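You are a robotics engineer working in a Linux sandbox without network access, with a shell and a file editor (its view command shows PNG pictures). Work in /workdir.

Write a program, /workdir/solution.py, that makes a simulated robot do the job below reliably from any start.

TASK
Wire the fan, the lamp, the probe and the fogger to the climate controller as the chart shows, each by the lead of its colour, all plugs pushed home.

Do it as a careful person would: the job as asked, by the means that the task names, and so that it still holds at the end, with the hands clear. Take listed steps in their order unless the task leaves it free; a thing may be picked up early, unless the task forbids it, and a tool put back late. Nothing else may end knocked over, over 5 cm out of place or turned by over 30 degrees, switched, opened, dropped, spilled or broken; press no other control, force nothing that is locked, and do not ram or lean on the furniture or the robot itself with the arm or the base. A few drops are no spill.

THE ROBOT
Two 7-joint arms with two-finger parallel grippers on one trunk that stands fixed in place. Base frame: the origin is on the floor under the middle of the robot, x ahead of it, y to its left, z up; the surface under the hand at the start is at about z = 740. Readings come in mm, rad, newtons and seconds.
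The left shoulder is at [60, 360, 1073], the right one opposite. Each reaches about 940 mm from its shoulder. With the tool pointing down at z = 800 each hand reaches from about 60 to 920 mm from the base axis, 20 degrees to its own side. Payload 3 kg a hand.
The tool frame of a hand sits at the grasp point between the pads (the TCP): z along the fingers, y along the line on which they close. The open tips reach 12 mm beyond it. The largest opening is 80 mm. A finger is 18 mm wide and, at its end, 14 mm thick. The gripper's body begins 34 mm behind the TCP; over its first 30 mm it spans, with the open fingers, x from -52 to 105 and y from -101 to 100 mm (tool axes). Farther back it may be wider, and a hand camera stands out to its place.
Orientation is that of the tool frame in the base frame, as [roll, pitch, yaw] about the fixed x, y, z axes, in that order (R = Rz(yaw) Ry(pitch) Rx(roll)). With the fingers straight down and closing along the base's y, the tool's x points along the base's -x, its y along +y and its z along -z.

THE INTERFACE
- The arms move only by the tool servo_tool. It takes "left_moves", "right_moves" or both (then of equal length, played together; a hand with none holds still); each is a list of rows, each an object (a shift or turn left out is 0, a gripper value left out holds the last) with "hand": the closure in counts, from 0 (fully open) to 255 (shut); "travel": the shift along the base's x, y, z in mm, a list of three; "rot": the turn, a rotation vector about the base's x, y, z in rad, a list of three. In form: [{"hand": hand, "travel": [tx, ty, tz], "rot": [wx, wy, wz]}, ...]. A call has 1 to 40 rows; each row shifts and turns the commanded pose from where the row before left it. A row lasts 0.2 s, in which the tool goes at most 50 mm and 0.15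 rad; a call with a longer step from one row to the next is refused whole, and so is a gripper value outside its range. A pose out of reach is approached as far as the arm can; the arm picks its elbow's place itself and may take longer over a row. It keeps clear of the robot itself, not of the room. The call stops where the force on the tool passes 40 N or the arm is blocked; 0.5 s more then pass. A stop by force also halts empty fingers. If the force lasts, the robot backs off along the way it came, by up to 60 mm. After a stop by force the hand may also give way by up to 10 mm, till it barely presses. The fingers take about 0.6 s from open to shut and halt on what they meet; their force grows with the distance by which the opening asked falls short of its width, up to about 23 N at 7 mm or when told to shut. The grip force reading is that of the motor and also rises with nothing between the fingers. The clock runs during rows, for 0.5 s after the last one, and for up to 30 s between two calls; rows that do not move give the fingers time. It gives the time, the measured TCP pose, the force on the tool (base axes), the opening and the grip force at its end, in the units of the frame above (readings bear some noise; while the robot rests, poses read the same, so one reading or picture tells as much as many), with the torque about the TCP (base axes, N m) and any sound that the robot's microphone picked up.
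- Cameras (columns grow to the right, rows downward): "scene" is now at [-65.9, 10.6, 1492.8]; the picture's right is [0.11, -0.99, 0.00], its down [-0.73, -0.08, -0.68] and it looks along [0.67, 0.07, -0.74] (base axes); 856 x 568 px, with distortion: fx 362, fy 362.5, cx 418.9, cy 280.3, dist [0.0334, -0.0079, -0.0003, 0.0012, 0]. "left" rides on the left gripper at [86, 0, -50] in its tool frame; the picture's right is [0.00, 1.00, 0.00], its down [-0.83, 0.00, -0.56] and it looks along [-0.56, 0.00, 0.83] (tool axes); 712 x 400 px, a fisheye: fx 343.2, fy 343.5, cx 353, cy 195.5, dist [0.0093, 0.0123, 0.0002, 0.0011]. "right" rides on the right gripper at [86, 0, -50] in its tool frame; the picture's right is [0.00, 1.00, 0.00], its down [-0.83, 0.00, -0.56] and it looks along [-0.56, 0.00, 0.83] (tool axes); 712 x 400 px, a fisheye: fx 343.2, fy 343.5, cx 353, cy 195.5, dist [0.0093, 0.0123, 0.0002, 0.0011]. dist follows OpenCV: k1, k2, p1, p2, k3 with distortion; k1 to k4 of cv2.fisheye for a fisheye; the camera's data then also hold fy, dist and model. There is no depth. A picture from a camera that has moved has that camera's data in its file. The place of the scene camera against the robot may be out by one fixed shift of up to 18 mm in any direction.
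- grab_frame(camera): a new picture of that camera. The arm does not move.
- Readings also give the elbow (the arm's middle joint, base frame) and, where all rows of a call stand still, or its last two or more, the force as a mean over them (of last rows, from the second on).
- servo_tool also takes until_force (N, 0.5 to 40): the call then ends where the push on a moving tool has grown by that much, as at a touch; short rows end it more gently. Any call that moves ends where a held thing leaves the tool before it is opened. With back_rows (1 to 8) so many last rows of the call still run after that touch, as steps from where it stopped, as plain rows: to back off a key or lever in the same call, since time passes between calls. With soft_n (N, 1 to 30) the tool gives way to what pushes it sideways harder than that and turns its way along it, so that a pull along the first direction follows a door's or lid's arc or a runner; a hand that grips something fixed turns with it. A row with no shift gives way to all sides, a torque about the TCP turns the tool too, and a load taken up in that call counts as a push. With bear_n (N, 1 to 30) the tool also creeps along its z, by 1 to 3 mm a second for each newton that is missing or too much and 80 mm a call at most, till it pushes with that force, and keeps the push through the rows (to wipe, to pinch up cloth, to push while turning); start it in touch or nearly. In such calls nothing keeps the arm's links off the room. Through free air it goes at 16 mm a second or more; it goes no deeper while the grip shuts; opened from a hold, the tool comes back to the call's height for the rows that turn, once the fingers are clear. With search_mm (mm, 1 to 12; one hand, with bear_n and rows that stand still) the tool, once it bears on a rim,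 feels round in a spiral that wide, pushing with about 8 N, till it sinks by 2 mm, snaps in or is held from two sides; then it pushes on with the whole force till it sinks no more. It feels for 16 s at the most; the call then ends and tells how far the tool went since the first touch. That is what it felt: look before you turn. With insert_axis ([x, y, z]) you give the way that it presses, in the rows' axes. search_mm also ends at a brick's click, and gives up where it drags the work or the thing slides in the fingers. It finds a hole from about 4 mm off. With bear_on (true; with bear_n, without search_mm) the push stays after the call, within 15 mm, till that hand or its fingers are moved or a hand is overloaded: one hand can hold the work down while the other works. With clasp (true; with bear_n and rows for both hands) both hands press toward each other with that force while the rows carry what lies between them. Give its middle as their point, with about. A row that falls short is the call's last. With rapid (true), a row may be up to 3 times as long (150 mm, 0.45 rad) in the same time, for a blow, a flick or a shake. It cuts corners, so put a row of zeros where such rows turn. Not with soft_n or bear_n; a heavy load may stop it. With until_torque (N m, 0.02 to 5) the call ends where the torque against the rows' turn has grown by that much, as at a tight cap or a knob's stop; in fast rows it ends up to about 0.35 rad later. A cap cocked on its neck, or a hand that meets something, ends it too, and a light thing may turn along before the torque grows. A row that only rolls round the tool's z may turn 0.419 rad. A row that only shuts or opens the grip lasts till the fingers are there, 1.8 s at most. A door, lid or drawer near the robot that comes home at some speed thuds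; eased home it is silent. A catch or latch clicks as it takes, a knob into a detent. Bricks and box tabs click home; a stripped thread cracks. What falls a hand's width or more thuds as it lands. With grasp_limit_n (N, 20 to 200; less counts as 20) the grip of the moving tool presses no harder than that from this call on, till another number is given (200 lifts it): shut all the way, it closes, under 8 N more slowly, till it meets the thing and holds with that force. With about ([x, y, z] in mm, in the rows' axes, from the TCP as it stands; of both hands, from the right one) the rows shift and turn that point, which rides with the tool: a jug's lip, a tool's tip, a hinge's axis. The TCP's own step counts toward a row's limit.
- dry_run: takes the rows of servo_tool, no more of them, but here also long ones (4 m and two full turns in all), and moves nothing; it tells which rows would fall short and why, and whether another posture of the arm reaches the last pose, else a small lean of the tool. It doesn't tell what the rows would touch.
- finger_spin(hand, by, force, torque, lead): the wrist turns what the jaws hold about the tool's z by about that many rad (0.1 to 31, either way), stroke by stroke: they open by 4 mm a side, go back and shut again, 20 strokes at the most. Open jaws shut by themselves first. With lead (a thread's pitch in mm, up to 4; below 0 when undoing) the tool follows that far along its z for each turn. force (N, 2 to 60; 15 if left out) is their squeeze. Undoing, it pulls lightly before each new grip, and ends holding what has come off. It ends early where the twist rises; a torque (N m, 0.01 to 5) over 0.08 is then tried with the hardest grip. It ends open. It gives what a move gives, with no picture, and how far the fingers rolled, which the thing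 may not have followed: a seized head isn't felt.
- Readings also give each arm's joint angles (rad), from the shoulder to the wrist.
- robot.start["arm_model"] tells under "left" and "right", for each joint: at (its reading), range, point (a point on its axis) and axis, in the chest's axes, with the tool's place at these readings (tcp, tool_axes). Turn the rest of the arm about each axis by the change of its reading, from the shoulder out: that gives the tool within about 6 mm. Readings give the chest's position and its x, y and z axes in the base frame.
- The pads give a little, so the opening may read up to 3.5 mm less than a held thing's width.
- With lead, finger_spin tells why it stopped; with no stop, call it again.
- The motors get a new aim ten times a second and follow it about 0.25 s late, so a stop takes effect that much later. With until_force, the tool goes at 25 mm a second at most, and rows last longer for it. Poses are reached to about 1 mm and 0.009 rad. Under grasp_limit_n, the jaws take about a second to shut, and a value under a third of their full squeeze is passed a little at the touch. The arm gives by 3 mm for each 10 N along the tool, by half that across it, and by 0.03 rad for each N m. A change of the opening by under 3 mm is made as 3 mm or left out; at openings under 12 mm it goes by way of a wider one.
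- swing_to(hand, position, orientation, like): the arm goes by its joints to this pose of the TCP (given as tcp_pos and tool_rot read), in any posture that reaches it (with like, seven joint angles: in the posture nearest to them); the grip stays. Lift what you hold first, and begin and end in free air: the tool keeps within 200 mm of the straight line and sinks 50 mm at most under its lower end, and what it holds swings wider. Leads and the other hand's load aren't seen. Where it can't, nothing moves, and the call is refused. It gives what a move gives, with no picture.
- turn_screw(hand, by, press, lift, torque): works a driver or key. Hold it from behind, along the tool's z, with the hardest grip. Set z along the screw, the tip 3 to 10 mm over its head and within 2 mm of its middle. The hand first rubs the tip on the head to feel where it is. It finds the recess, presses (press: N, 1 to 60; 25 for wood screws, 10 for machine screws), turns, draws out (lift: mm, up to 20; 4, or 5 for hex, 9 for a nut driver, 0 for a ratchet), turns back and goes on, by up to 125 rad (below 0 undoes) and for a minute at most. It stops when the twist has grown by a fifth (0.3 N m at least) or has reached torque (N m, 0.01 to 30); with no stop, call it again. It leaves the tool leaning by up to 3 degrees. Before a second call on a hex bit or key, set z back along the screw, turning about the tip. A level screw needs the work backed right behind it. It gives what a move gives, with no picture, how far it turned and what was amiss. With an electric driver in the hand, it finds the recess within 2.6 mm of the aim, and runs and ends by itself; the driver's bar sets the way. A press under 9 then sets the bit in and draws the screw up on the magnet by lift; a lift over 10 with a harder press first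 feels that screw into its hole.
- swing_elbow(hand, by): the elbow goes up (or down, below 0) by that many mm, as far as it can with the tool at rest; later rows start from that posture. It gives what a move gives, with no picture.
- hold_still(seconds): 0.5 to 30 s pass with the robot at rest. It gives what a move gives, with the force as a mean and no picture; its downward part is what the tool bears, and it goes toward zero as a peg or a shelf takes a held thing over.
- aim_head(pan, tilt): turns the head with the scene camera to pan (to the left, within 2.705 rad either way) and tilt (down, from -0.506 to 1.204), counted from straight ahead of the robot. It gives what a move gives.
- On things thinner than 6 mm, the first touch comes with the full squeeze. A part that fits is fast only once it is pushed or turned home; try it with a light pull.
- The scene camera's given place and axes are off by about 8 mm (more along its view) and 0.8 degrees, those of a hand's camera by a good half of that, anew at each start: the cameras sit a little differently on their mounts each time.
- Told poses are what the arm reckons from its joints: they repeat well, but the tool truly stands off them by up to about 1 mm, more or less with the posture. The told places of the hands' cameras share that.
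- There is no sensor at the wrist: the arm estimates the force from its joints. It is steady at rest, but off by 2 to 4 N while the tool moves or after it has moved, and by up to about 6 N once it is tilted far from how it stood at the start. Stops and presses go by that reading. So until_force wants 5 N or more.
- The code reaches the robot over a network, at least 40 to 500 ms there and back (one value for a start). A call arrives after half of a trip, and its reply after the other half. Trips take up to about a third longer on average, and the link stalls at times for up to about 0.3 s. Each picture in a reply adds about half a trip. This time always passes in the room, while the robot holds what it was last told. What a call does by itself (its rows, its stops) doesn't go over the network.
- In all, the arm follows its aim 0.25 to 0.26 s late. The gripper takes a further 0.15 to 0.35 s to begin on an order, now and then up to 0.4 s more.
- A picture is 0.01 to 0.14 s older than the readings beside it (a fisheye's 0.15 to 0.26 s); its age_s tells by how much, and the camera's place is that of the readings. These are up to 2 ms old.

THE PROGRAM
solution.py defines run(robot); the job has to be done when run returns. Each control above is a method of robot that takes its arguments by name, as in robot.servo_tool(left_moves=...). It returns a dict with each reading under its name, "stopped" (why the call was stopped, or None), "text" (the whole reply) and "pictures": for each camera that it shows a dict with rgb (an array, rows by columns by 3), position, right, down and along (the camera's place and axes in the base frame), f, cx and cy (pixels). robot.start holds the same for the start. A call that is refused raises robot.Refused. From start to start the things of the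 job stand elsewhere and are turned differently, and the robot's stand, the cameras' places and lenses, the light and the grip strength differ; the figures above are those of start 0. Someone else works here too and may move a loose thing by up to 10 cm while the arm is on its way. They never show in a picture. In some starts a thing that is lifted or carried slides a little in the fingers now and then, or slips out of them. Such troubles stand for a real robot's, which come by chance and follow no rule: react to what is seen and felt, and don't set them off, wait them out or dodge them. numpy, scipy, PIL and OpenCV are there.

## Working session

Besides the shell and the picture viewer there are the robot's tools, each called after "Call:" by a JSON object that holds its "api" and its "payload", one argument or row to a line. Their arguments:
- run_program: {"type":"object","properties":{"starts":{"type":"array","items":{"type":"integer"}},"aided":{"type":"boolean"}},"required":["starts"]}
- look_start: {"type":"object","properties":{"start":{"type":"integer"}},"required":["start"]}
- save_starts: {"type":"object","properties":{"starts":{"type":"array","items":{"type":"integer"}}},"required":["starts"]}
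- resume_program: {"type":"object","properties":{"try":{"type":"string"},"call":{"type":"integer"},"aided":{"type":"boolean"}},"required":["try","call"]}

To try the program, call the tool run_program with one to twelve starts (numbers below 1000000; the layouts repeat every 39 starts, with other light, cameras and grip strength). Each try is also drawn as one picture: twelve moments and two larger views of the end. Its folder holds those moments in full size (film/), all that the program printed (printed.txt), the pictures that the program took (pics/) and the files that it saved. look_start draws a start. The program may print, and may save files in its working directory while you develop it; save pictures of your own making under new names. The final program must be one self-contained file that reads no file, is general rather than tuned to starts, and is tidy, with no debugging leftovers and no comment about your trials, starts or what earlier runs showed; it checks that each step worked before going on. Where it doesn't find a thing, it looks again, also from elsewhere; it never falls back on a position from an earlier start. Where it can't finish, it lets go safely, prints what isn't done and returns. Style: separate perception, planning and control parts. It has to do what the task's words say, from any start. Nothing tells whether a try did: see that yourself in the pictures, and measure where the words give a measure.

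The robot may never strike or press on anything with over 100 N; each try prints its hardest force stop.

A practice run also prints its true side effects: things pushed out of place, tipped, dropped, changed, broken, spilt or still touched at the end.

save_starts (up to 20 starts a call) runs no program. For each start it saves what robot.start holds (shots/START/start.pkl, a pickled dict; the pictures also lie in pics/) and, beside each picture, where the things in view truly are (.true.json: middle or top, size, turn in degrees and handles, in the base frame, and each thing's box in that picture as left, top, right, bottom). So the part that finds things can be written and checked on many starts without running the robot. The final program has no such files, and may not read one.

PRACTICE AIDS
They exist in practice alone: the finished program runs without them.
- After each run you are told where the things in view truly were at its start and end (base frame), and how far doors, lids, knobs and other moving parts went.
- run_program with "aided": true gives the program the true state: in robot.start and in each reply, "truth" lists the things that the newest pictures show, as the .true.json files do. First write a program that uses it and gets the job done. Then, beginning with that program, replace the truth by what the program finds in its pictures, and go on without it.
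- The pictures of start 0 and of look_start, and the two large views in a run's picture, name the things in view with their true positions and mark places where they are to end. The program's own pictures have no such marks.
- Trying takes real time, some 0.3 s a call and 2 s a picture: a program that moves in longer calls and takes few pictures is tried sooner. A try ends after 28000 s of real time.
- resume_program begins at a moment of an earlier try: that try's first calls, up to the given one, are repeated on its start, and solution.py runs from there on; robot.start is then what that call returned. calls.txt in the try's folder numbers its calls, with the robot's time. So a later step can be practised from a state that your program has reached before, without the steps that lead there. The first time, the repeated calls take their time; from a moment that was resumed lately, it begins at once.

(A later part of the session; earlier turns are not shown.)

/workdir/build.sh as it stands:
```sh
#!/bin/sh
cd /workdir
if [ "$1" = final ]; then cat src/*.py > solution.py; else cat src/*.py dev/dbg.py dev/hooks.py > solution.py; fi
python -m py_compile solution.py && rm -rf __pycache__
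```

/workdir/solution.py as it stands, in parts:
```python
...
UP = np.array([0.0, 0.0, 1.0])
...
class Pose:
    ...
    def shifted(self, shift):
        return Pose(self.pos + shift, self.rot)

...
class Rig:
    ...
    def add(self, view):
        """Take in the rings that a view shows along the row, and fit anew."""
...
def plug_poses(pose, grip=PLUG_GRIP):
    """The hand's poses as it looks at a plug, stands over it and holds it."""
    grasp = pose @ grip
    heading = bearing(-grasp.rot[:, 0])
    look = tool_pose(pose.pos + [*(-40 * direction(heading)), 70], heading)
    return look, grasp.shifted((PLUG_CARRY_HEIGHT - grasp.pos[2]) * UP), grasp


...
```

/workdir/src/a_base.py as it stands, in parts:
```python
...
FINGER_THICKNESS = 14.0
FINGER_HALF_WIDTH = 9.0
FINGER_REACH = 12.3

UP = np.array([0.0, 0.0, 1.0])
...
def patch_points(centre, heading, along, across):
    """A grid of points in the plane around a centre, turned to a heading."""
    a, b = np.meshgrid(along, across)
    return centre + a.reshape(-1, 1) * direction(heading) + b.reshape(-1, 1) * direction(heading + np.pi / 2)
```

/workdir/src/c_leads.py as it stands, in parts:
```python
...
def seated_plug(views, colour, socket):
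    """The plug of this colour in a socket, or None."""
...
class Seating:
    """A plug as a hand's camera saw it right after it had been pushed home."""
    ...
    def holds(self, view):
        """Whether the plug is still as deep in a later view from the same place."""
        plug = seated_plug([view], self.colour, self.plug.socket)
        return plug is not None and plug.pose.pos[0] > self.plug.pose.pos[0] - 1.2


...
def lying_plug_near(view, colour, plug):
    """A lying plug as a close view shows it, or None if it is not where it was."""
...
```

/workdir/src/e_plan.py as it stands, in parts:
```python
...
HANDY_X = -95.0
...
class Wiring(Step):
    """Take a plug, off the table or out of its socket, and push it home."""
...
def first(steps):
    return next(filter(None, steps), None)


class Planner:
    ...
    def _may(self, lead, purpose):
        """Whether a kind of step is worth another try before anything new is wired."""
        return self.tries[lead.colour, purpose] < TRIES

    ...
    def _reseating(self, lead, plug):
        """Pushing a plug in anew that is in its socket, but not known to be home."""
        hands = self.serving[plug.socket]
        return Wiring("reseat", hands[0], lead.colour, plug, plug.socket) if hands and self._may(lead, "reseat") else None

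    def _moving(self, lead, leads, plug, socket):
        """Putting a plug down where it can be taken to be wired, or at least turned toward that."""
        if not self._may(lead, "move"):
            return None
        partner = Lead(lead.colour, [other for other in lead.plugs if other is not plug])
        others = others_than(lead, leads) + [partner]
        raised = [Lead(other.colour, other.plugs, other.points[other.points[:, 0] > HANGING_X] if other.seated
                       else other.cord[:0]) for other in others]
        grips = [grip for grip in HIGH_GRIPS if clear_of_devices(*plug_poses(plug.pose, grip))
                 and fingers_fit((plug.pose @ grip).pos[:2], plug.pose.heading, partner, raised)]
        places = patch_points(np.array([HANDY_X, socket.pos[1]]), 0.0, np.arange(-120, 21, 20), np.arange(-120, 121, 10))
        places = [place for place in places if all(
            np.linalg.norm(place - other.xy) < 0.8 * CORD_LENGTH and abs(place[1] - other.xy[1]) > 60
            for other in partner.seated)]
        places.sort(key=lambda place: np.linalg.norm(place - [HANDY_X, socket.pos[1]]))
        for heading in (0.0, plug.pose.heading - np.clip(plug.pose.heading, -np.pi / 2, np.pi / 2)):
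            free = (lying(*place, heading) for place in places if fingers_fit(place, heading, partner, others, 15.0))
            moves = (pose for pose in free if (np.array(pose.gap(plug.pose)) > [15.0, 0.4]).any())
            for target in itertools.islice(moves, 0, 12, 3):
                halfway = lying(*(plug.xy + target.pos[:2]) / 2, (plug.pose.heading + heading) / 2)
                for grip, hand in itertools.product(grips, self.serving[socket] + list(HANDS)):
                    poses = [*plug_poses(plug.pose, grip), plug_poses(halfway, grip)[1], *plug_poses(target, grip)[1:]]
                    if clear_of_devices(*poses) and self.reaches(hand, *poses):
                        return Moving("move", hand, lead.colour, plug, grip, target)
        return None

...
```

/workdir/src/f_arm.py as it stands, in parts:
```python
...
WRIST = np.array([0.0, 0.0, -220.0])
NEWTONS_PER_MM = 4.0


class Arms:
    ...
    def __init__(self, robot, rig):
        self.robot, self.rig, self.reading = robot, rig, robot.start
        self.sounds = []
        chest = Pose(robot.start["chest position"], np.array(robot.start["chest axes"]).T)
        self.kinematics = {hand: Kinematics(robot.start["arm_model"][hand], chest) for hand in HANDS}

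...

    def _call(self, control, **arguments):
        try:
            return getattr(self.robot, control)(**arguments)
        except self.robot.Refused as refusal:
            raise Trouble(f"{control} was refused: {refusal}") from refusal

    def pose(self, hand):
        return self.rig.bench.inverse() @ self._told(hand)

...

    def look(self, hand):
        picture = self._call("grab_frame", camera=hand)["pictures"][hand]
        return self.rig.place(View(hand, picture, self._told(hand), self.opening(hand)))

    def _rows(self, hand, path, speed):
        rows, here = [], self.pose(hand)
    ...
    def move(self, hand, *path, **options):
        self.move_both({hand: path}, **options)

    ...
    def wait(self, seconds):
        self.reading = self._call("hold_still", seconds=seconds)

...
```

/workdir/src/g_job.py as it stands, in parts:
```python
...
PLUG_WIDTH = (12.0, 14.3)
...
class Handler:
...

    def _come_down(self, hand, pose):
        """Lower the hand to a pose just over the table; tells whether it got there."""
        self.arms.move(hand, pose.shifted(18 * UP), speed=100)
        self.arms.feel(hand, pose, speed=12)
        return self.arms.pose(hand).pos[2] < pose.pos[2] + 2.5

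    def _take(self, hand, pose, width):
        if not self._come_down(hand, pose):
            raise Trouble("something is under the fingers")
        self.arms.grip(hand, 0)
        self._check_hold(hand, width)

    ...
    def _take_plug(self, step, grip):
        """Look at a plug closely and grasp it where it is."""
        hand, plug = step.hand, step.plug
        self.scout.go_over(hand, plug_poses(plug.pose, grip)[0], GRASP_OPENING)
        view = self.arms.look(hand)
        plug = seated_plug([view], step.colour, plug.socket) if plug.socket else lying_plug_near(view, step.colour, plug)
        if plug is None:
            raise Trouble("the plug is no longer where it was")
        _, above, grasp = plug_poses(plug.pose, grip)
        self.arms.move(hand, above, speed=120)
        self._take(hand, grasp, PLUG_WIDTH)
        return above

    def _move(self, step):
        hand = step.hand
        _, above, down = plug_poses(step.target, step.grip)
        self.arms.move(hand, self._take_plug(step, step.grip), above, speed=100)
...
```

```bash
cd /workdir && cat src/b_view.py src/d_kin.py dev/dbg.py
```

```text
# --------------------------------------------------------------------------
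# Perception: cameras and colours
# --------------------------------------------------------------------------

class View:
    """A hand camera's fisheye picture and the pose that it was taken from."""

    def __init__(self, hand, picture, tool, opening):
        self.hand, self.tool, self.opening, self.rgb = hand, tool, opening, picture["rgb"]
        axes = np.array([picture["right"], picture["down"], picture["along"]]).T
        self.told = Pose(picture["position"], Rotation.from_matrix(axes).as_matrix())
        self.pose, self.gripper = self.told, tool
        self.focal = np.array([picture["f"], picture["fy"]])
        self.centre = np.array([picture["cx"], picture["cy"]])
        self.distortion = np.asarray(picture["dist"], float)
        self.balanced = white_balance(self.rgb)

    def place(self, bench, mount):
        """Put the view into the bench frame, corrected for how the camera sits on its mount."""
        self.pose, self.gripper = bench.inverse() @ self.told @ mount, bench.inverse() @ self.tool
        return self

    def project(self, points):
        local = (np.asarray(points, float) - self.pose.pos) @ self.pose.rot
        radius = np.hypot(local[..., 0], local[..., 1]) + 1e-9
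        angle = np.arctan2(radius, local[..., 2])
        bent = angle * np.polyval(np.r_[self.distortion[::-1], 1.0], angle ** 2)
        return local[..., :2] * (bent / radius)[..., None] * self.focal + self.centre

    def scale(self, points):
        """Pixels per mm at these points."""
        return self.focal[0] / np.linalg.norm(points - self.pose.pos, axis=-1)

    def sees(self, points):
        """Whether points fall inside the picture, and not behind the gripper."""
        rows, columns = self.rgb.shape[:2]
        free = np.zeros((rows, columns), np.uint8)
        cv2.circle(free, tuple(self.centre.astype(int)), int(1.06 * self.focal[0]), 1, -1)
        for corners in finger_blocks(self.opening):
            outline = cv2.convexHull(self.project(self.gripper.apply(corners)).astype(np.int32))
            cv2.fillConvexPoly(free, outline, 0)
            cv2.polylines(free, [outline], True, 0, 9)
        free[[0, 1, -2, -1]] = free[:, [0, 1, -2, -1]] = 0
        pixel = np.clip(self.project(points), 0, [columns - 1, rows - 1]).astype(int)
        return free[pixel[..., 1], pixel[..., 0]] > 0

    def sample(self, points):
        return self.sample_pixels(self.project(points))

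    def sample_pixels(self, pixel):
        pixel = pixel.astype(np.float32)
        return cv2.remap(self.balanced, pixel[..., 0], pixel[..., 1], cv2.INTER_LINEAR)

    def brightness(self, points):
        return self.sample(points).mean(axis=-1)

    def lightened(self):
        """The same view with its shadows lifted."""
        view = copy.copy(self)
        view.balanced = 255 * (self.balanced / 255) ** 0.7
        return view


def finger_blocks(opening):
    """The corners of blocks that enclose the fingers and the palm, in the tool frame."""
    profiles = ([(0, 12.5), (12, 12.5), (0, -9), (15, -9)], [(5, -9), (15, -9), (16, -36), (30, -36)])
    for side in (-1, 1):
        for profile in profiles:
            yield [(x, side * (opening / 2 + y), z) for y, z in profile for x in (-10, 10)]
        yield [(x, side * y, -35) for y in (60, 80, 101) for x in (-20, 0, 22)]


def white_balance(rgb):
    """The picture as floats, with its greyish parts made neutral."""
    image = rgb.astype(np.float32)
    pixels = image[::4, ::4].reshape(-1, 3)
    top, bottom = pixels.max(axis=1), pixels.min(axis=1)
    grey = pixels[(top > 50) & (top < 250) & (top - bottom < 0.25 * top)]
    if len(grey) < 50:
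        return image
    return image / np.median(grey / grey.mean(axis=1, keepdims=True), axis=0).astype(np.float32)


def chroma(rgb):
    """Colour as a complex number: its angle is the hue, and grey is zero."""
    red, green, blue = rgb[..., 0], rgb[..., 1], rgb[..., 2]
    return red - (green + blue) / 2 + 1j * (green - blue) * np.sqrt(0.75)


def colour_labels(rgb):
    """The index of each pixel's lead colour, or -1."""
    tint = chroma(rgb)
    saturation, hue = np.abs(tint) / np.maximum(rgb.max(axis=-1), 50.0), np.angle(tint)
    labels = np.full(tint.shape, -1, np.int8)
    for index, colour in enumerate(COLOURS):
        near = np.abs(wrap(hue - np.radians(HUES[colour]))) < np.radians(21)
        labels[near & (saturation > LEAST_SATURATION[colour])] = index
    return labels


def upright_grid(x, ys, zs):
    """Points of an upright plane, in rows and columns."""
    y, z = np.meshgrid(ys, zs)
    return np.stack([np.full_like(y, x), y, z], axis=-1)


# --------------------------------------------------------------------------
# Perception: sockets, labels and the chart
# --------------------------------------------------------------------------

@dataclass(eq=False)
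class Socket:
    pos: np.ndarray
    on_controller: bool
    port: str = ""

    def seat(self):
        """The pose of a plug's body when it is home."""
        return Pose(self.pos - [BODY_HALF[0], 0, 0], np.eye(3))

    def __str__(self):
        return f"the {'controller' if self.on_controller else 'device'} socket {self.port}"


def find_rings(view, x, ys, zs):
    """Dark holes in light rings on the upright plane at x, as (contrast, point)."""
    grid = upright_grid(x, ys, zs)
    grey = cv2.GaussianBlur(view.brightness(grid), (0, 0), 0.6)

    def around(radius):
        offsets = radius * direction(np.arange(12) * np.pi / 6)
        return np.array([ndimage.shift(grey, offset, order=1) for offset in offsets])

    ring = np.concatenate([around(5.0), around(6.2)])
    low, high = ring.min(axis=0), ring.max(axis=0)
    contrast = (low - grey - 0.5 * (high - low)) / (ring.mean(axis=0) + 20)
    peaks = (contrast == ndimage.maximum_filter(contrast, 15)) & (contrast > 0.06)
    return [(contrast[row, column], grid[row, column]) for row, column in np.argwhere(peaks)]


def ring_pixel(view, point):
    """The exact pixel of a ring's middle: where its brightness gradients meet."""
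    span = np.arange(-11, 11.01, 0.25)
    offsets = np.stack(np.meshgrid(span, span), axis=-1)
    window = np.clip(RING_RADIUS + 2 - np.linalg.norm(offsets, axis=-1), 0, 1)
    for _ in range(4):
        grey = view.brightness(upright_grid(point[0], point[1] + span, point[2] + span))
        d_row, d_column = np.gradient(cv2.GaussianBlur(grey, (0, 0), 2))
        normal = (np.stack([-d_row, d_column], axis=-1) * window[..., None]).reshape(-1, 2)
        shift = np.linalg.lstsq(normal, (normal * offsets.reshape(-1, 2)).sum(axis=1), rcond=None)[0]
        point = point + np.r_[0.0, shift]
    return view.project(point)


def rings_over_table(view, table_z):
    """Rings anywhere ahead of the camera, placed at the height of a socket."""
    eye, height = view.pose.pos, table_z + SOCKET_HEIGHT
    found = []
    for x in eye[0] + np.arange(150, 520, 25):
        for contrast, point in find_rings(view, x, eye[1] + np.arange(-380.0, 380), height + np.arange(-18.0, 19)):
            found.append((contrast, eye + (point - eye) * (height - eye[2]) / (point[2] - eye[2])))
    rings = []
    for _, point in sorted(found, key=lambda item: -item[0]):
        if all(np.linalg.norm(point - other) > 20 for other in rings):
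            rings.append(point)
    return np.array(rings).reshape(-1, 3)


def controller_frame(rings):
    """The bench frame from four evenly spaced rings in a line, or None."""
    best, frame = 2.5, None
    for four in itertools.combinations(rings[np.argsort(rings[:, 1])], len(PORTS)):
        four = np.array(four)
        steps = np.diff(four[:, :2], axis=0)
        step = steps.mean(axis=0)
        unevenness = np.abs((steps - step) * [0.4, 1.0]).max()
        if 30 < step[1] < 60 and abs(step[0]) < 0.5 * step[1] and unevenness < best:
            in_line = rings[np.abs((rings - four.mean(axis=0))[:, :2] @ [step[1], -step[0]]) < 25 * step[1]]
            slope = np.polyfit(in_line[:, 1], in_line[:, 0], 1)[0]
            best, frame = unevenness, Pose(four.mean(axis=0) - SOCKET_HEIGHT * UP, turn("z", -np.arctan(slope)))
    return frame


class Rig:
    """The bench frame, the sockets and the cameras' mounting errors, fitted to all sightings of rings."""

    def __init__(self):
        self.bench = Pose(np.zeros(3), np.eye(3))
        self.mounts = {hand: Pose(np.zeros(3), np.eye(3)) for hand in HANDS}
        self.points, self.sightings = [], []

    def place(self, view):
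        return view.place(self.bench, self.mounts[view.hand])

    def add(self, view):
        """Take in the rings that a view shows along the row, and fit anew."""
        ys = np.arange(-330.0, 330) + self.place(view).pose.pos[1]
        rings = find_rings(view, 0.0, ys, SOCKET_HEIGHT + np.arange(-24.0, 25))
        if len(rings) < 2:
            return
        level = np.median([point[2] for _, point in rings])
        rings = np.array([point for _, point in rings if abs(point[2] - level) < 7
                          and -view.pose.pos[0] > 0.45 * np.linalg.norm(point - view.pose.pos)])
        if len(rings) < 2:
            return
        seen = {}
        for point, y in zip(rings, self._aligned(rings[:, 1], view.pose.pos[1])):
            near = [i for i, known in enumerate(self.points) if abs(known[1] - y) < 15]
            if not near:
                self.points.append(np.array([0.0, y, SOCKET_HEIGHT]))
            seen.setdefault(near[0] if near else len(self.points) - 1, ring_pixel(view, point))
        self.sightings.append((view, list(seen), np.array(list(seen.values()))))
        self._fit()

    def _aligned(self, ys, eye):
        """Places along the row, shifted and stretched a little to match the known ones."""
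        if not self.points:
            return ys
        known = np.array(self.points)[:, 1]
        tries = [eye + (ys - eye) * stretch + shift
                 for stretch in np.arange(0.92, 1.09, 0.01) for shift in range(-30, 31, 2)]
        return min(tries, key=lambda t: np.minimum(np.abs(t[:, None] - known).min(axis=1), 10).sum()
                   + 0.05 * np.abs(t - ys).sum())

    def _fit(self):
        def mounts_of(values):
            return {hand: Pose(v[:3], Rotation.from_rotvec(v[3:] / 500).as_matrix())
                    for hand, v in zip(HANDS, values[:12].reshape(2, 6))}

        def residuals(values):
            mounts, points = mounts_of(values), values[12:].reshape(-1, 3)
            parts = [values[:12] / 10]
            for view, indices, pixels in self.sightings:
                parts.append((view.place(self.bench, mounts[view.hand]).project(points[indices]) - pixels).ravel())
            line = np.polyval(np.polyfit(points[:, 1], points[:, 0], 1), points[:, 1])
            parts += [(points[:, 0] - line) / 2, (points[:, 2] - points[:, 2].mean()) / 2]
            parts.append([points[:, 2].mean() - SOCKET_HEIGHT])
            return np.concatenate(parts)

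        start = [np.r_[m.pos, rotation_vector(m.rot) * 500] for m in self.mounts.values()] + self.points
        values = least_squares(residuals, np.concatenate(start), loss="soft_l1", f_scale=0.6, max_nfev=40).x
        self.mounts, points = mounts_of(values), values[12:].reshape(-1, 3)
        slope, offset = np.polyfit(points[:, 1], points[:, 0], 1)
        change = Pose([offset, 0, 0], turn("z", -np.arctan(slope)))
        self.bench, self.points = self.bench @ change, list(change.inverse().apply(points))
        for view, _, _ in self.sightings:
            self.place(view)

    def sockets(self):
        """The rings seen at least twice: the four in the middle are the controller's."""
        counts = np.bincount(sum((indices for _, indices, _ in self.sightings), []), minlength=len(self.points))
        points = sorted((p for p, n in zip(self.points, counts) if n >= 2), key=lambda p: abs(p[1]))
        return [Socket(point, index < len(PORTS)) for index, point in enumerate(points)]


def word_shape(ink):
    """A word's ink, cropped and brought to a standard size, and its width over its height."""
    rows, columns = np.nonzero(ink > 0.5)
    if len(rows) < 10:
        return np.zeros(12 * 48), 1.0
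    crop = ink[rows.min():rows.max() + 1, columns.min():columns.max() + 1].astype(np.float32)
    shape = cv2.GaussianBlur(cv2.resize(crop, (48, 12), interpolation=cv2.INTER_AREA), (0, 0), 0.9).ravel()
    return (shape - shape.mean()) / (shape.std() * np.sqrt(shape.size) + 1e-6), crop.shape[1] / crop.shape[0]


def ink_of(grey):
    """How much each pixel differs from the ground, from 0 to 1, without marks that run off the patch."""
    ground = np.median(grey)
    ink = np.abs(grey - ground)
    ink = np.clip(ink / (np.percentile(ink, 96) + 1e-6), 0, 1)
    parts, _ = ndimage.label(ink > 0.5)
    border = np.unique(np.r_[parts[0], parts[-1], parts[:, 0], parts[:, -1]])
    return ink * ~np.isin(parts, border[border > 0])


def read_ports(patches):
    """Which of four patches bears which port's name, or None if they are not plain to read."""
    models = []
    for port in PORTS:
        canvas = np.zeros((90, 320), np.uint8)
        cv2.putText(canvas, port, (10, 70), cv2.FONT_HERSHEY_SIMPLEX, 2.0, 255, 8)
        models.append(word_shape(canvas / 255.0))
    words = [word_shape(ink_of(patch)) for patch in patches]
    likeness = np.array([[shape @ model - 0.5 * abs(np.log(aspect / model_aspect))
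                          for model, model_aspect in models] for shape, aspect in words])
    rows, columns = linear_sum_assignment(-likeness)
    return [PORTS[c] for c in columns] if likeness[rows, columns].mean() > 0.3 else None


def read_labels(sockets, views):
    """Name the sockets after the labels above them; tells whether that worked."""
    def patch(socket):
        grid = upright_grid(socket.pos[0], socket.pos[1] - np.arange(-22, 22, 0.25),
                            socket.pos[2] + np.arange(23.5, 9, -0.25))

        def sharpness(view):
            sight = socket.pos - view.pose.pos
            return view.sees(grid).all() * sight[0] / (sight @ sight)
        return max(views, key=sharpness).brightness(grid)

    for on_controller in (True, False):
        group = [s for s in sockets if s.on_controller == on_controller]
        ports = read_ports([patch(s) for s in group]) if len(group) == len(PORTS) else None
        if ports is None:
            return False
        for socket, port in zip(group, ports):
            socket.port = port
    return True


def read_chart(view):
    """The colour of each port's lead: a bar on the chart with the port's name at its left end."""
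    step = 0.5
    grid = upright_grid(150.0, np.arange(300, -300, -step), np.arange(470, 90, -step))
    rgb = view.sample(grid)
    labels = np.where(view.sees(grid), colour_labels(rgb), -1)
    patches = []
    for index in range(len(COLOURS)):
        _, _, boxes, _ = cv2.connectedComponentsWithStats((labels == index).astype(np.uint8))
        bars = [box for box in boxes[1:] if box[2] * step > 70 and box[2] > 4 * box[3]]
        if not bars:
            return None
        left, top, width, height, _ = max(bars, key=lambda box: box[2])
        middle, half = top + height // 2, int(0.13 * width)
        patch = rgb[max(middle - half, 0):middle + half, max(left - int(0.58 * width), 0):left - 2]
        if patch.size == 0:
            return None
        patches.append(patch.mean(axis=-1))
    ports = read_ports(patches)
    return ports and dict(zip(ports, COLOURS))


# --------------------------------------------------------------------------
# Planning: reach
# --------------------------------------------------------------------------

class Kinematics:
    """One arm's joints, from the model that the robot gives, in the base frame."""

    def __init__(self, model, chest):
        self.rest = np.array(model["at"])
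        self.range = np.array(model["range"])
        self.points = chest.apply(model["point"])
        axes = np.array(model["axis"]) @ chest.rot.T
        self.axes = axes / np.linalg.norm(axes, axis=1, keepdims=True)
        self.tool = chest @ Pose(model["tcp"], Rotation.from_matrix(np.array(model["tool_axes"]).T).as_matrix())
        self.known = {}

    def forward(self, joints):
        """The tool's pose and its Jacobian."""
        turns = Rotation.from_rotvec(self.axes * (joints - self.rest)[:, None]).as_matrix()
        chain, points, axes = Pose(np.zeros(3), np.eye(3)), [], []
        for point, axis, rot in zip(self.points, self.axes, turns):
            points.append(chain.apply(point))
            axes.append(chain.rot @ axis)
            chain = chain @ Pose(point - rot @ point, rot)
        tool = chain @ self.tool
        return tool, np.hstack([np.cross(axes, tool.pos - np.array(points)), axes]).T

    def posture(self, target):
        """The joint angles for a pose with upper arm and forearm least twisted, or None."""
        twist = np.diag([0.0, 0, 1, 0, 1, 0, 0])
        joints = self.rest - twist @ self.rest
        weights = np.array([1, 1, 1, 300, 300, 300])
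        for _ in range(60):
            tool, jacobian = self.forward(joints)
            error = np.r_[target.pos - tool.pos, rotation_vector(target.rot @ tool.rot.T)] * weights
            jacobian = jacobian * weights[:, None]
            step = np.linalg.solve(jacobian.T @ jacobian + 50 * twist + 50 * np.eye(7),
                                   jacobian.T @ error - 50 * twist @ joints)
            if np.abs(step).max() < 0.002:
                return joints if np.linalg.norm(error) < 3.0 else None
            joints = joints + step * min(1.0, 0.4 / np.abs(step).max())
        return None

    def margin(self, target):
        """How far the joints stay from their ends at a pose; below zero it is out of reach."""
        joints = self.posture(target)
        if joints is None:
            return -1.0
        bend, twist = joints[3] - 0.8, 1.5 - np.abs(joints[[2, 4]]).max()
        return min((joints - self.range[:, 0]).min(), (self.range[:, 1] - joints).min(), bend, twist)

    def reaches(self, target):
        key = (*np.round(target.pos), *np.round(target.rot.ravel(), 2))
            self.known[key] = self.margin(target) > 0.03

import pickle, time
np.set_printoptions(precision=1,suppress=True,linewidth=200)
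def flat(v): return {k:((x.pos,x.rot) if isinstance(x,Pose) else x) for k,x in v.__dict__.items() if k!='balanced'}
PAL=np.array([[220,40,40],[230,190,20],[30,150,60],[40,80,220],[200,200,200]])
def draw(table,leads,sc=1):
    im=PAL[table.labels].astype(np.uint8); im[~table.seen]=120
    im=cv2.resize(im,None,fx=sc,fy=sc,interpolation=cv2.INTER_NEAREST)
    px=lambda p:((np.asarray(p)[...,:2]-table.low+.5)[...,::-1]*sc).round().astype(np.int32)
    cv2.polylines(im,[px([[0,-320],[0,320]])],False,(90,90,90),1)
    for l in leads:
        if len(l.cord): cv2.polylines(im,[px(l.cord)],False,(0,0,0) if l.whole else (255,0,255),1)
        for p in l.plugs: cv2.polylines(im,[px(p.pose.apply([[-14,-7,0],[14,-7,0],[24,0,0],[14,7,0],[-14,7,0]]))],True,(255,255,255) if p.socket else (0,0,0),1)
    return np.ascontiguousarray(im[::-1,::-1])

class Logged:
    def __init__(s,r): s.r=r; s.start=r.start; s.Refused=r.Refused; s.n=0; s.f=open('log.txt','w'); s.truth={}; s.elbow=0; s.swings=0; s.odd=[]
    def __getattr__(s,name):
        def call(**k):
            s.n+=1
            o=getattr(s.r,name)(**k)
            if name=='grab_frame':
                s.truth=o.get('truth',[]); print(s.n,'grab',k['camera'],file=s.f); return o
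            opt={a:(len(b) if 'moves' in a else b) for a,b in k.items() if a not in('insert_axis','position','like','orientation')}
            s.elbow=max(s.elbow,round(o['left_elbow'][1]),-round(o['right_elbow'][1])); s.swings+=name=='swing_to'
            s.odd+=[(s.n,w) for w in ('leant','thud','pop','left the tool','crack') if w in o['text']]
            hs=[h for h in HANDS if h+'_moves' in k or k.get('hand')==h]
            extra=[l for l in o['text'].splitlines() if not l.startswith(('left_','right_','clock','chest','head '))]
            print(s.n,round(o['clock'],1),name,opt,*[(o[h+'_tcp_pos'],o[h+'_ft_force'],o[h+'_grip_width']) for h in hs],*[f'E{h[0]}{np.round(o[h+"_elbow"]).astype(int)}J{np.round(np.degrees(o[h+"_joint angles"])).astype(int)}'.replace('  ',' ') for h in hs],'STOP '+str(o['stopped']) if o['stopped'] else '',' | '.join(extra),file=s.f,flush=True)
            return o
        return call
```

```bash
cd /workdir && ls -d */ | head -30; ls runs 2>/dev/null | tail -20; cat dev/lg.sh; grep -l "something is under" */024_*/log.txt */*/024_*/log.txt 2>/dev/null
```

```text
dev/
pics/
runs/
shots/
src/
src_v1/
src_v2/
start0/
view/
023_start44
023_start45
023_start49
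023_start50
023_start51
023_start52
023_start57
024_start43
024_start45
024_start46
024_start47
024_start48
024_start53
024_start54
024_start55
024_start56
024_start58
024_start59
024_start60
025_start60
#!/bin/sh
# lg.sh run-folder [from to] : condensed log
sed -E 's/(left|right) joints allow a turn about the tool.s z of: \[[^]]*\]( \| )?//g; s/servo_tool //; s/; the commanded pose[^|]*//; s/the force on the tool changed by as much as was asked/touch/; s/_moves//g; s/stops so far[^|]*//' runs/$1/log.txt | awk -v a=${2:-0} -v b=${3:-99999} '{ if ($1 ~ /^[0-9]+$/) n=$1; if (n>=a && n<=b) print }' | cut -c1-${W:-260}
runs/024_start48/log.txt
runs/024_start60/log.txt
```

```bash
cd /workdir && grep -n "something is under" runs/024_start48/log.txt runs/024_start60/log.txt; for r in 024_start48 024_start60; do n=$(grep -n "something is under" runs/$r/log.txt | head -1 | cut -d: -f1); sed -n "$((n-12)),$((n+6))p" runs/$r/log.txt | sed -E 's/(left|right) joints allow a turn about the tool.s z of: \[[^]]*\]( \| )?//g' | cut -c1-300; echo; done
```

```text
runs/024_start48/log.txt:851:## !! green lead, reseat: something is under the fingers
runs/024_start60/log.txt:606:## !! green lead, reseat: something is under the fingers
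637 grab right
638 1079.7 servo_tool {'left_moves': 12, 'right_moves': 12} ([448.8, 499.9, 1039.5], [1.2, -0.4, -1.3], 80.0) ([449.4, -499.9, 1040.0], [0.1, 2.0, -0.9], 80.0) El[ 77 346 1399]J[-33 -13 15 135 -2 72 -19] Er[ 67 -375 1399]J[ -7 -13 -10 135 -7 72 -14]  
639 grab left
640 grab right
## [20] call 640 views 4 plan 0.0s reseat right green [ -15.6 -282.3] 0 -> -282 | r20 y20 g20 b20
## over -0.3 -0.7 0.7 -0.6 -0.3 -1.5 0.3 -0.2
641 1085.3 servo_tool {'right_moves': 17} ([729.0, -194.4, 841.0], [-0.6, 0.7, -0.6], 23.8) Er[ 323 -304 1258]J[11 41 3 94 -3 46 15]  
642 grab right
## seat green -282 [-0.9 -0.6 -1. ] true [-0.3  1.1 -1.4  1.1]
643 1087.2 servo_tool {'right_moves': 6} ([762.2, -194.0, 814.5], [-0.6, 0.9, -1.2], 23.8) Er[ 325 -272 1242]J[ 21 44 -9 104 -11  5 27]  
644 1088.2 servo_tool {'right_moves': 2} ([762.5, -195.1, 797.4], [-0.7, 0.1, -1.7], 23.8) Er[ 331 -268 1231]J[ 21 47 -10 103 -11  3 27]  
645 1089.9 servo_tool {'right_moves': 8, 'until_force': 8.0} ([762.7, -194.1, 790.3], [-3.2, 1.2, -1.3], 23.8) Er[ 334 -268 1226]J[ 21 48 -10 103 -11  3 27] STOP stopped in row 6 (right hand): the force on the tool changed by as much as was asked; the commanded pose now lies on the row's line, as fa
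## !! green lead, reseat: something is under the fingers
646 1092.7 servo_tool {'right_moves': 11} ([634.7, -113.0, 1040.9], [-0.6, 0.9, -1.0], 23.8) Er[ 253 -293 1328]J[17 24 6 88 3 83 22]  
647 1095.0 servo_tool {'left_moves': 9, 'right_moves': 9} ([634.4, 287.3, 1040.2], [0.7, -1.0, -1.9], 80.0) ([634.9, -112.4, 1039.1], [0.5, 1.2, -0.6], 79.6) El[ 229 373 1352]J[-17 17 26 100 -5 80 11] Er[ 253 -293 1328]J[17 24 6 88 3 82 21]  
648 grab left
649 grab right
650 1098.4 servo_tool {'left_moves': 12, 'right_moves': 12} ([449.4, 499.1, 1040.9], [1.6, -0.9, -1.2], 80.0) ([449.5, -499.9, 1040.6], [0.6, 1.1, -0.5], 79.6) El[ 75 348 1399]J[-31 -13 12 135 -2 72 -18] Er[ 67 -378 1399]J[ -5 -13 -12 135 -8 72 -13]  
651 grab left

467 grab right
468 758.1 servo_tool {'left_moves': 11, 'right_moves': 11} ([449.8, 500.7, 1040.0], [0.0, 0.3, -1.3], 80.0) ([449.4, -500.9, 1040.1], [0.9, 0.1, 0.7], 80.0) El[ 67 375 1399]J[ -8 -13 -10 135 -7 72 -14] Er[ 59 -404 1397]J[ 14 -15 -31 135 -12 73 -10]  
469 grab left
470 grab right
## [16] call 470 views 4 plan 0.0s reseat right green [ -15.4 -284.2] 0 -> -284 | r20 y20 g20 b20
## over -1.0 -1.1 1.0 -0.3 -1.1 -0.8 0.4 0.4
471 763.2 servo_tool {'right_moves': 15} ([681.7, -245.3, 842.3], [-0.1, 0.7, 1.7], 24.2) Er[ 287 -278 1293]J[ 25 33 -15 108 13 40  2]  
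472 grab right
## seat green -284 [-2.1  0.4 -0.1] true [ 1.  -0.7  0.5  0.3]
473 765.1 servo_tool {'right_moves': 6} ([711.9, -245.6, 814.9], [-1.6, 0.9, 1.6], 24.2) Er[ 304 -271 1271]J[ 24 38 -11 118 16 -3  0]  
474 766.0 servo_tool {'right_moves': 2} ([713.0, -245.8, 800.8], [-4.4, 0.7, 4.1], 24.2) Er[ 311 -271 1261]J[ 23 40 -10 117 16 -5  0]  
475 767.4 servo_tool {'right_moves': 9, 'until_force': 8.0} ([713.5, -244.9, 799.7], [-2.7, 0.8, 1.1], 24.2) Er[ 313 -272 1260]J[ 22 41 -9 117 16 -6  0] STOP stopped in row 4 (right hand): the force on the tool changed by as much as was asked; the commanded pose now lies on the row's line, as far al
## !! green lead, reseat: something is under the fingers
476 770.2 servo_tool {'right_moves': 11} ([585.1, -162.2, 1041.0], [-0.3, -0.8, 1.2], 24.2) Er[ 196 -294 1363]J[ 36 13 -19 104  9 78 14]  
477 772.7 servo_tool {'left_moves': 9, 'right_moves': 9} ([584.0, 237.4, 1039.8], [-2.7, -1.1, -1.8], 80.0) ([586.9, -161.6, 1039.8], [-0.5, 0.3, -0.8], 80.0) El[ 187 337 1373]J[ 7  9  6 110  3 76 12] Er[ 196 -294 1363]J[ 36 13 -19 104  9 78 14]  
478 grab left
479 grab right
480 775.6 servo_tool {'left_moves': 11, 'right_moves': 11} ([449.5, 500.1, 1039.9], [-0.4, -0.8, -2.6], 80.0) ([449.5, -500.0, 1039.3], [-1.3, 2.2, 1.5], 80.0) El[ 68 375 1399]J[ -8 -13 -10 135 -6 72 -14] Er[ 57 -413 1395]J[ 21 -16 -36 135 -14 73 -8]  
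481 grab left
```

```bash
cd /workdir && cp -r src src_v3 && python - <<'EOF'
import re
def sub(path, old, new):
    s=open(path).read(); assert s.count(old)==1,(path,old,s.count(old)); open(path,'w').write(s.replace(old,new))
f='src/f_arm.py'
sub(f,'''NEWTONS_PER_MM = 4.0
''','''NEWTONS_PER_MM = 4.0
SETTLING_TIME = 1.0
''')
sub(f,'''        self.sounds = []
        chest''','''        self.sounds, self.settled = [], True
        chest''')
sub(f,'''    def _call(self, control, **arguments):
        try:
''','''    def _call(self, control, **arguments):
        self.settled = control in ("grab_frame", "hold_still")
        try:
''')
sub(f,'''    def look(self, hand):
        picture''','''    def look(self, hand):
        """A view from a hand's camera, once the arms have come to rest."""
        if not self.settled:
            self.wait(SETTLING_TIME)
        picture''')
sub('src/c_leads.py','self.plug.pose.pos[0] - 1.2','self.plug.pose.pos[0] - 1.5')
g='src/g_job.py'
sub(g,'''    def _come_down(self, hand, pose):
        """Lower the hand to a pose just over the table; tells whether it got there."""
        self.arms.move(hand, pose.shifted(18 * UP), speed=100)
''','''    def _come_down(self, hand, pose, slant=0.0):
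        """Lower the hand to a pose just over the table, slanting toward the devices; tells whether it got there."""
        self.arms.move(hand, pose.shifted([-18 * slant, 0, 18]), speed=100)
''')
sub(g,'''    def _take(self, hand, pose, width):
        if not self._come_down(hand, pose):
''','''    def _take(self, hand, pose, width, slant=0.0):
        if not self._come_down(hand, pose, slant):
''')
sub(g,'''        _, above, grasp = plug_poses(plug.pose, grip)
        self.arms.move(hand, above, speed=120)
        self._take(hand, grasp, PLUG_WIDTH)
        return above
''','''        _, above, grasp = plug_poses(plug.pose, grip)
        if plug.socket:
            self._take(hand, grasp.shifted([-1.0, 0, 0]), PLUG_WIDTH, slant=1.0)
        else:
            self.arms.move(hand, above, speed=120)
            self._take(hand, grasp, PLUG_WIDTH)
        return above
''')
EOF
cat > dev/force_reseat.py <<'EOF'

_holds0=Seating.holds; _seen=set()
def _holds1(s,view):
    r=_holds0(s,view); k=round(s.plug.socket.pos[1]/20)
    if k in _seen: return r
    _seen.add(k); return False
Seating.holds=_holds1
EOF
cat src/*.py dev/dbg.py dev/force_reseat.py dev/hooks.py > solution.py && python -m py_compile solution.py && echo ok
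```

```text
ok
```

Call:
{"api": "run_program", "payload": {
  "starts": [48,60,43,54],
  "aided": true
}}

```text
start 48: the program ran to its end; ended at 1205 s after 745 calls; force stops 0; side effects: none; picture: runs/026_start48/film.png
truly, at the start (base frame, mm): blue lead middle [563.0, -147.0, 743.0]; blue plug middle [695.0, -133.0, 747.0], turned -111.0 degrees; blue plug middle [652.0, -244.0, 747.0], turned -111.0 degrees; yellow lead middle [619.0, 170.0, 743.0]; yellow plug middle [728.0, 221.0, 747.0], turned -81.0 degrees; yellow plug middle [747.0, 103.0, 747.0], turned -81.0 degrees; green lead middle [481.0, 288.0, 743.0]; green plug middle [615.0, 286.0, 747.0], turned -117.0 degrees; green plug middle [560.0, 179.0, 747.0], turned -117.0 degrees; red lead middle [553.0, -43.0, 744.0]; red plug middle [657.0, 36.0, 747.0], turned -78.0 degrees; red plug middle [682.0, -82.0, 747.0], turned -85.0 degrees
truly, at the end (base frame, mm): blue lead middle [654.0, 213.0, 754.0]; blue plug middle [771.0, 265.0, 772.0], turned -90.0 degrees; blue plug middle [771.0, 156.0, 772.0], turned -90.0 degrees; yellow lead middle [670.0, 255.0, 754.0]; yellow plug middle [771.0, 375.0, 772.0], turned -90.0 degrees; yellow plug middle [771.0, 112.0, 772.0], turned -90.0 degrees; green lead middle [668.0, -63.0, 758.0]; green plug middle [773.0, 68.0, 772.0], turned -90.0 degrees; green plug middle [773.0, -195.0, 772.0], turned -90.0 degrees; red lead middle [654.0, -28.0, 753.0]; red plug middle [771.0, 24.0, 772.0], turned -90.0 degrees; red plug middle [771.0, -85.0, 772.0], turned -90.0 degrees
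red lead: its plug has come loose in the controller socket FOG
red lead: its plug has come loose in the device socket FOG
yellow lead: its plug has come loose in the controller socket LAMP
yellow lead: its plug has come loose in the device socket LAMP
green lead: its plug has come loose in the device socket PROBE
green lead: its plug has come loose in the controller socket PROBE
blue lead: its plug has come loose in the device socket FAN
blue lead: its plug has come loose in the controller socket FAN
All four leads are wired.
bR wR wR pG wY wY bB bG wG wG bB wB wB rR+ rR rY rY rG rG rB rB n+ | elbow 394 swings 0 [(453, 'pop'), (485, 'pop'), (518, 'pop'), (551, 'pop'), (584, 'pop'), (618, 'pop'), (650, 'pop'), (682, 'pop')] holds [0.6, -0.3, 0.3, -0.5, 0.2, 0.1, 0.0, -0.2, 0.4, -0.3, 0.0, 0.2, -0.2, 0.0, 0.4, -0.2]

start 60: the program ran to its end; ended at 1128 s after 726 calls; force stops 0; side effects: none; picture: runs/026_start60/film.png
truly, at the start (base frame, mm): blue lead middle [538.0, -314.0, 743.0]; blue plug middle [611.0, -204.0, 747.0], turned -60.0 degrees; blue plug middle [670.0, -308.0, 747.0], turned -60.0 degrees; yellow lead middle [567.0, 164.0, 743.0]; yellow plug middle [698.0, 182.0, 747.0], turned -109.0 degrees; yellow plug middle [659.0, 69.0, 747.0], turned -109.0 degrees; green lead middle [454.0, 274.0, 743.0]; green plug middle [572.0, 337.0, 747.0], turned -89.0 degrees; green plug middle [575.0, 217.0, 747.0], turned -90.0 degrees; red lead middle [587.0, -53.0, 743.0]; red plug middle [711.0, -9.0, 747.0], turned -97.0 degrees; red plug middle [696.0, -128.0, 747.0], turned -97.0 degrees; stock orchid middle [886.0, -484.0, 858.0], turned -70.0 degrees
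truly, at the end (base frame, mm): blue lead middle [604.0, 163.0, 754.0]; blue plug middle [721.0, 215.0, 772.0], turned -90.0 degrees; blue plug middle [721.0, 106.0, 772.0], turned -90.0 degrees; yellow lead middle [619.0, 194.0, 753.0]; yellow plug middle [721.0, 325.0, 772.0], turned -90.0 degrees; yellow plug middle [721.0, 62.0, 771.0], turned -90.0 degrees; green lead middle [618.0, -113.0, 758.0]; green plug middle [723.0, 18.0, 772.0], turned -90.0 degrees; green plug middle [723.0, -245.0, 772.0], turned -90.0 degrees; red lead middle [605.0, -79.0, 754.0]; red plug middle [721.0, -26.0, 772.0], turned -90.0 degrees; red plug middle [721.0, -135.0, 772.0], turned -90.0 degrees
red lead: its plug has come loose in the device socket FOG
red lead: its plug has come loose in the controller socket FOG
yellow lead: its plug has come loose in the controller socket LAMP
yellow lead: its plug has come loose in the device socket LAMP
green lead: its plug has come loose in the device socket PROBE
green lead: its plug has come loose in the controller socket PROBE
blue lead: its plug has come loose in the device socket FAN
blue lead: its plug has come loose in the controller socket FAN
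All four leads are wired.
wR wR pG wY wY pB bG wG wG bB wB wB rR+ rR rY rY rG rG rB rB n+ | elbow 414 swings 2 [(433, 'pop'), (465, 'pop'), (497, 'pop'), (529, 'pop'), (562, 'pop'), (596, 'pop'), (630, 'pop'), (662, 'pop')] holds [-0.0, -0.1, 0.3, -0.2, -0.3, -0.3, -0.3, 0.2, -0.8, -0.3, -0.1, 0.3, 0.1, 0.6, 0.0, -0.2]

start 43: the program ran to its end; ended at 1373 s after 809 calls; force stops 0; side effects: none; picture: runs/026_start43/film.png
truly, at the start (base frame, mm): blue lead middle [470.0, -189.0, 743.0]; blue plug middle [593.0, -142.0, 747.0], turned -96.0 degrees; blue plug middle [580.0, -261.0, 747.0], turned -96.0 degrees; yellow lead middle [569.0, -38.0, 743.0]; yellow plug middle [642.0, 72.0, 747.0], turned -61.0 degrees; yellow plug middle [701.0, -33.0, 747.0], turned -61.0 degrees; green lead middle [537.0, 258.0, 743.0]; green plug middle [671.0, 256.0, 747.0], turned -117.0 degrees; green plug middle [616.0, 149.0, 747.0], turned -117.0 degrees; red lead middle [656.0, -90.0, 746.0]; red plug middle [793.0, -77.0, 747.0], turned -116.0 degrees; red plug middle [740.0, -185.0, 747.0], turned -116.0 degrees
truly, at the end (base frame, mm): blue lead middle [604.0, 161.0, 753.0]; blue plug middle [721.0, 215.0, 772.0], turned -90.0 degrees; blue plug middle [721.0, 106.0, 772.0], turned -90.0 degrees; yellow lead middle [618.0, 195.0, 758.0]; yellow plug middle [721.0, 325.0, 772.0], turned -90.0 degrees; yellow plug middle [721.0, 62.0, 772.0], turned -90.0 degrees; green lead middle [617.0, -112.0, 760.0]; green plug middle [723.0, 18.0, 772.0], turned -90.0 degrees; green plug middle [723.0, -245.0, 772.0], turned -90.0 degrees; red lead middle [604.0, -90.0, 756.0]; red plug middle [721.0, -26.0, 772.0], turned -91.0 degrees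; red plug middle [721.0, -135.0, 772.0], turned -90.0 degrees
blue lead: its plug has come loose in the device socket FAN
blue lead: its plug has come loose in the controller socket FAN
red lead: its plug has come loose in the device socket FOG
red lead: its plug has come loose in the controller socket FOG
yellow lead: its plug has come loose in the device socket LAMP
yellow lead: its plug has come loose in the controller socket LAMP
green lead: its plug has come loose in the device socket PROBE
green lead: its plug has come loose in the controller socket PROBE
All four leads are wired.
pG bB wB wB pR pY bR wR wR pG bY wY wY bG wG wG rR+ rR rY rY rG rG rB rB n+ | elbow 455 swings 3 [(516, 'pop'), (549, 'pop'), (581, 'pop'), (613, 'pop'), (646, 'pop'), (680, 'pop'), (712, 'pop'), (745, 'pop')] holds [-0.0, 0.2, 0.2, -0.0, 0.1, -0.1, -0.6, 0.3, 0.6, 1.4, 0.3, -0.0, 0.1, -0.4, -0.1, -0.1]

start 54: the program ran to its end; ended at 1451 s after 822 calls; force stops 0; side effects: none; picture: runs/026_start54/film.png
truly, at the start (base frame, mm): blue lead middle [469.0, -227.0, 743.0]; blue plug middle [588.0, -169.0, 747.0], turned -91.0 degrees; blue plug middle [585.0, -289.0, 747.0], turned -91.0 degrees; yellow lead middle [524.0, 30.0, 743.0]; yellow plug middle [642.0, 89.0, 747.0], turned -91.0 degrees; yellow plug middle [641.0, -32.0, 747.0], turned -92.0 degrees; green lead middle [554.0, 338.0, 743.0]; green plug middle [687.0, 351.0, 747.0], turned -111.0 degrees; green plug middle [644.0, 239.0, 747.0], turned -111.0 degrees; red lead middle [476.0, 3.0, 744.0]; red plug middle [598.0, 48.0, 747.0], turned -97.0 degrees; red plug middle [588.0, -73.0, 747.0], turned -95.0 degrees
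truly, at the end (base frame, mm): blue lead middle [604.0, 164.0, 754.0]; blue plug middle [721.0, 215.0, 772.0], turned -90.0 degrees; blue plug middle [721.0, 107.0, 772.0], turned -92.0 degrees; yellow lead middle [619.0, 194.0, 754.0]; yellow plug middle [721.0, 325.0, 772.0], turned -90.0 degrees; yellow plug middle [721.0, 62.0, 772.0], turned -90.0 degrees; green lead middle [618.0, -113.0, 757.0]; green plug middle [723.0, 18.0, 772.0], turned -90.0 degrees; green plug middle [723.0, -245.0, 772.0], turned -90.0 degrees; red lead middle [604.0, -78.0, 753.0]; red plug middle [721.0, -26.0, 772.0], turned -90.0 degrees; red plug middle [721.0, -135.0, 772.0], turned -90.0 degrees
red lead: its plug has come loose in the controller socket FOG
red lead: its plug has come loose in the device socket FOG
yellow lead: its plug has come loose in the controller socket LAMP
yellow lead: its plug has come loose in the device socket LAMP
green lead: its plug has come loose in the device socket PROBE
green lead: its plug has come loose in the controller socket PROBE
blue lead: its plug has come loose in the device socket FAN
blue lead: its plug has come loose in the controller socket FAN
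All four leads are wired.
pB pR pY bR wR wR bG wY wY bG bG wG wG bB wB wB rR+ rR rY rY rG rG rB rB n+ | elbow 457 swings 2 [(530, 'pop'), (562, 'pop'), (594, 'pop'), (627, 'pop'), (660, 'pop'), (692, 'pop'), (724, 'pop'), (757, 'pop')] holds [-0.4, 0.4, 0.2, -0.3, -0.4, 0.2, -0.2, -0.0, 0.0, -1.1, -0.0, 0.2, 0.2, 0.1, -0.1, 0.3]
```

```bash
cd /workdir && ./build.sh final && (python -m pyflakes solution.py 2>&1 | head; python -m flake8 --max-line-length 121 solution.py 2>&1 | head -30); awk 'length>120 {print FILENAME": "FNR": "length}' src/*.py; python - <<'EOF'
import ast,re,collections
src=open('/workdir/solution.py').read()
t=ast.parse(src)
names=[]
for n in ast.walk(t):
    if isinstance(n,(ast.FunctionDef,ast.ClassDef)): names.append(n.name)
for n in t.body:
    if isinstance(n,ast.Assign):
        for x in n.targets:
            if isinstance(x,ast.Name): names.append(x.id)
    if isinstance(n,(ast.Import,ast.ImportFrom)):
        for a in n.names: names.append(a.asname or a.name)
for k in names:
    c=len(re.findall(r'\b'+re.escape(k)+r'\b',src))
    if c<2 and not k.startswith('__'): print('unused',k)
EOF
grep -n "holds" runs/026_start43/log.txt runs/026_start54/log.txt | awk '{print $NF, $(NF-1)}' | sort -n | sed -n '1,3p;$p'
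```

```text
python3.13: No module named pyflakes
python3.13: No module named flake8
src/e_plan.py: 300: 122
src/e_plan.py: 312: 121
src/g_job.py: 196: 121
unused FINGER_HALF_WIDTH
unused FINGER_REACH
-1.1 red
-0.6 green
-0.4 green
1.4 red
```

```bash
cd /workdir && python - <<'EOF'
def sub(path, old, new):
    s=open(path).read(); assert s.count(old)==1,(path,old,s.count(old)); open(path,'w').write(s.replace(old,new))
sub('src/a_base.py','''FINGER_HALF_WIDTH = 9.0
FINGER_REACH = 12.3
''','')
sub('src/e_plan.py','''        hands = self.serving[plug.socket]
        return Wiring("reseat", hands[0], lead.colour, plug, plug.socket) if hands and self._may(lead, "reseat") else None
''','''        hands = self.serving[plug.socket] if self._may(lead, "reseat") else []
        return first(Wiring("reseat", hand, lead.colour, plug, plug.socket) for hand in hands)
''')
sub('src/e_plan.py','''        places = patch_points(np.array([HANDY_X, socket.pos[1]]), 0.0, np.arange(-120, 21, 20), np.arange(-120, 121, 10))
''','''        handy = np.array([HANDY_X, socket.pos[1]])
        places = patch_points(handy, 0.0, np.arange(-120, 21, 20), np.arange(-120, 121, 10))
''')
sub('src/e_plan.py','''np.linalg.norm(place - [HANDY_X, socket.pos[1]]))''','''np.linalg.norm(place - handy))''')
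sub('src/g_job.py','''        plug = seated_plug([view], step.colour, plug.socket) if plug.socket else lying_plug_near(view, step.colour, plug)
''','''        if plug.socket:
            plug = seated_plug([view], step.colour, plug.socket)
        else:
            plug = lying_plug_near(view, step.colour, plug)
''')
EOF
./build.sh && awk 'length>120 {print FILENAME": "FNR": "length}' src/*.py
```

```text
(no output)
```

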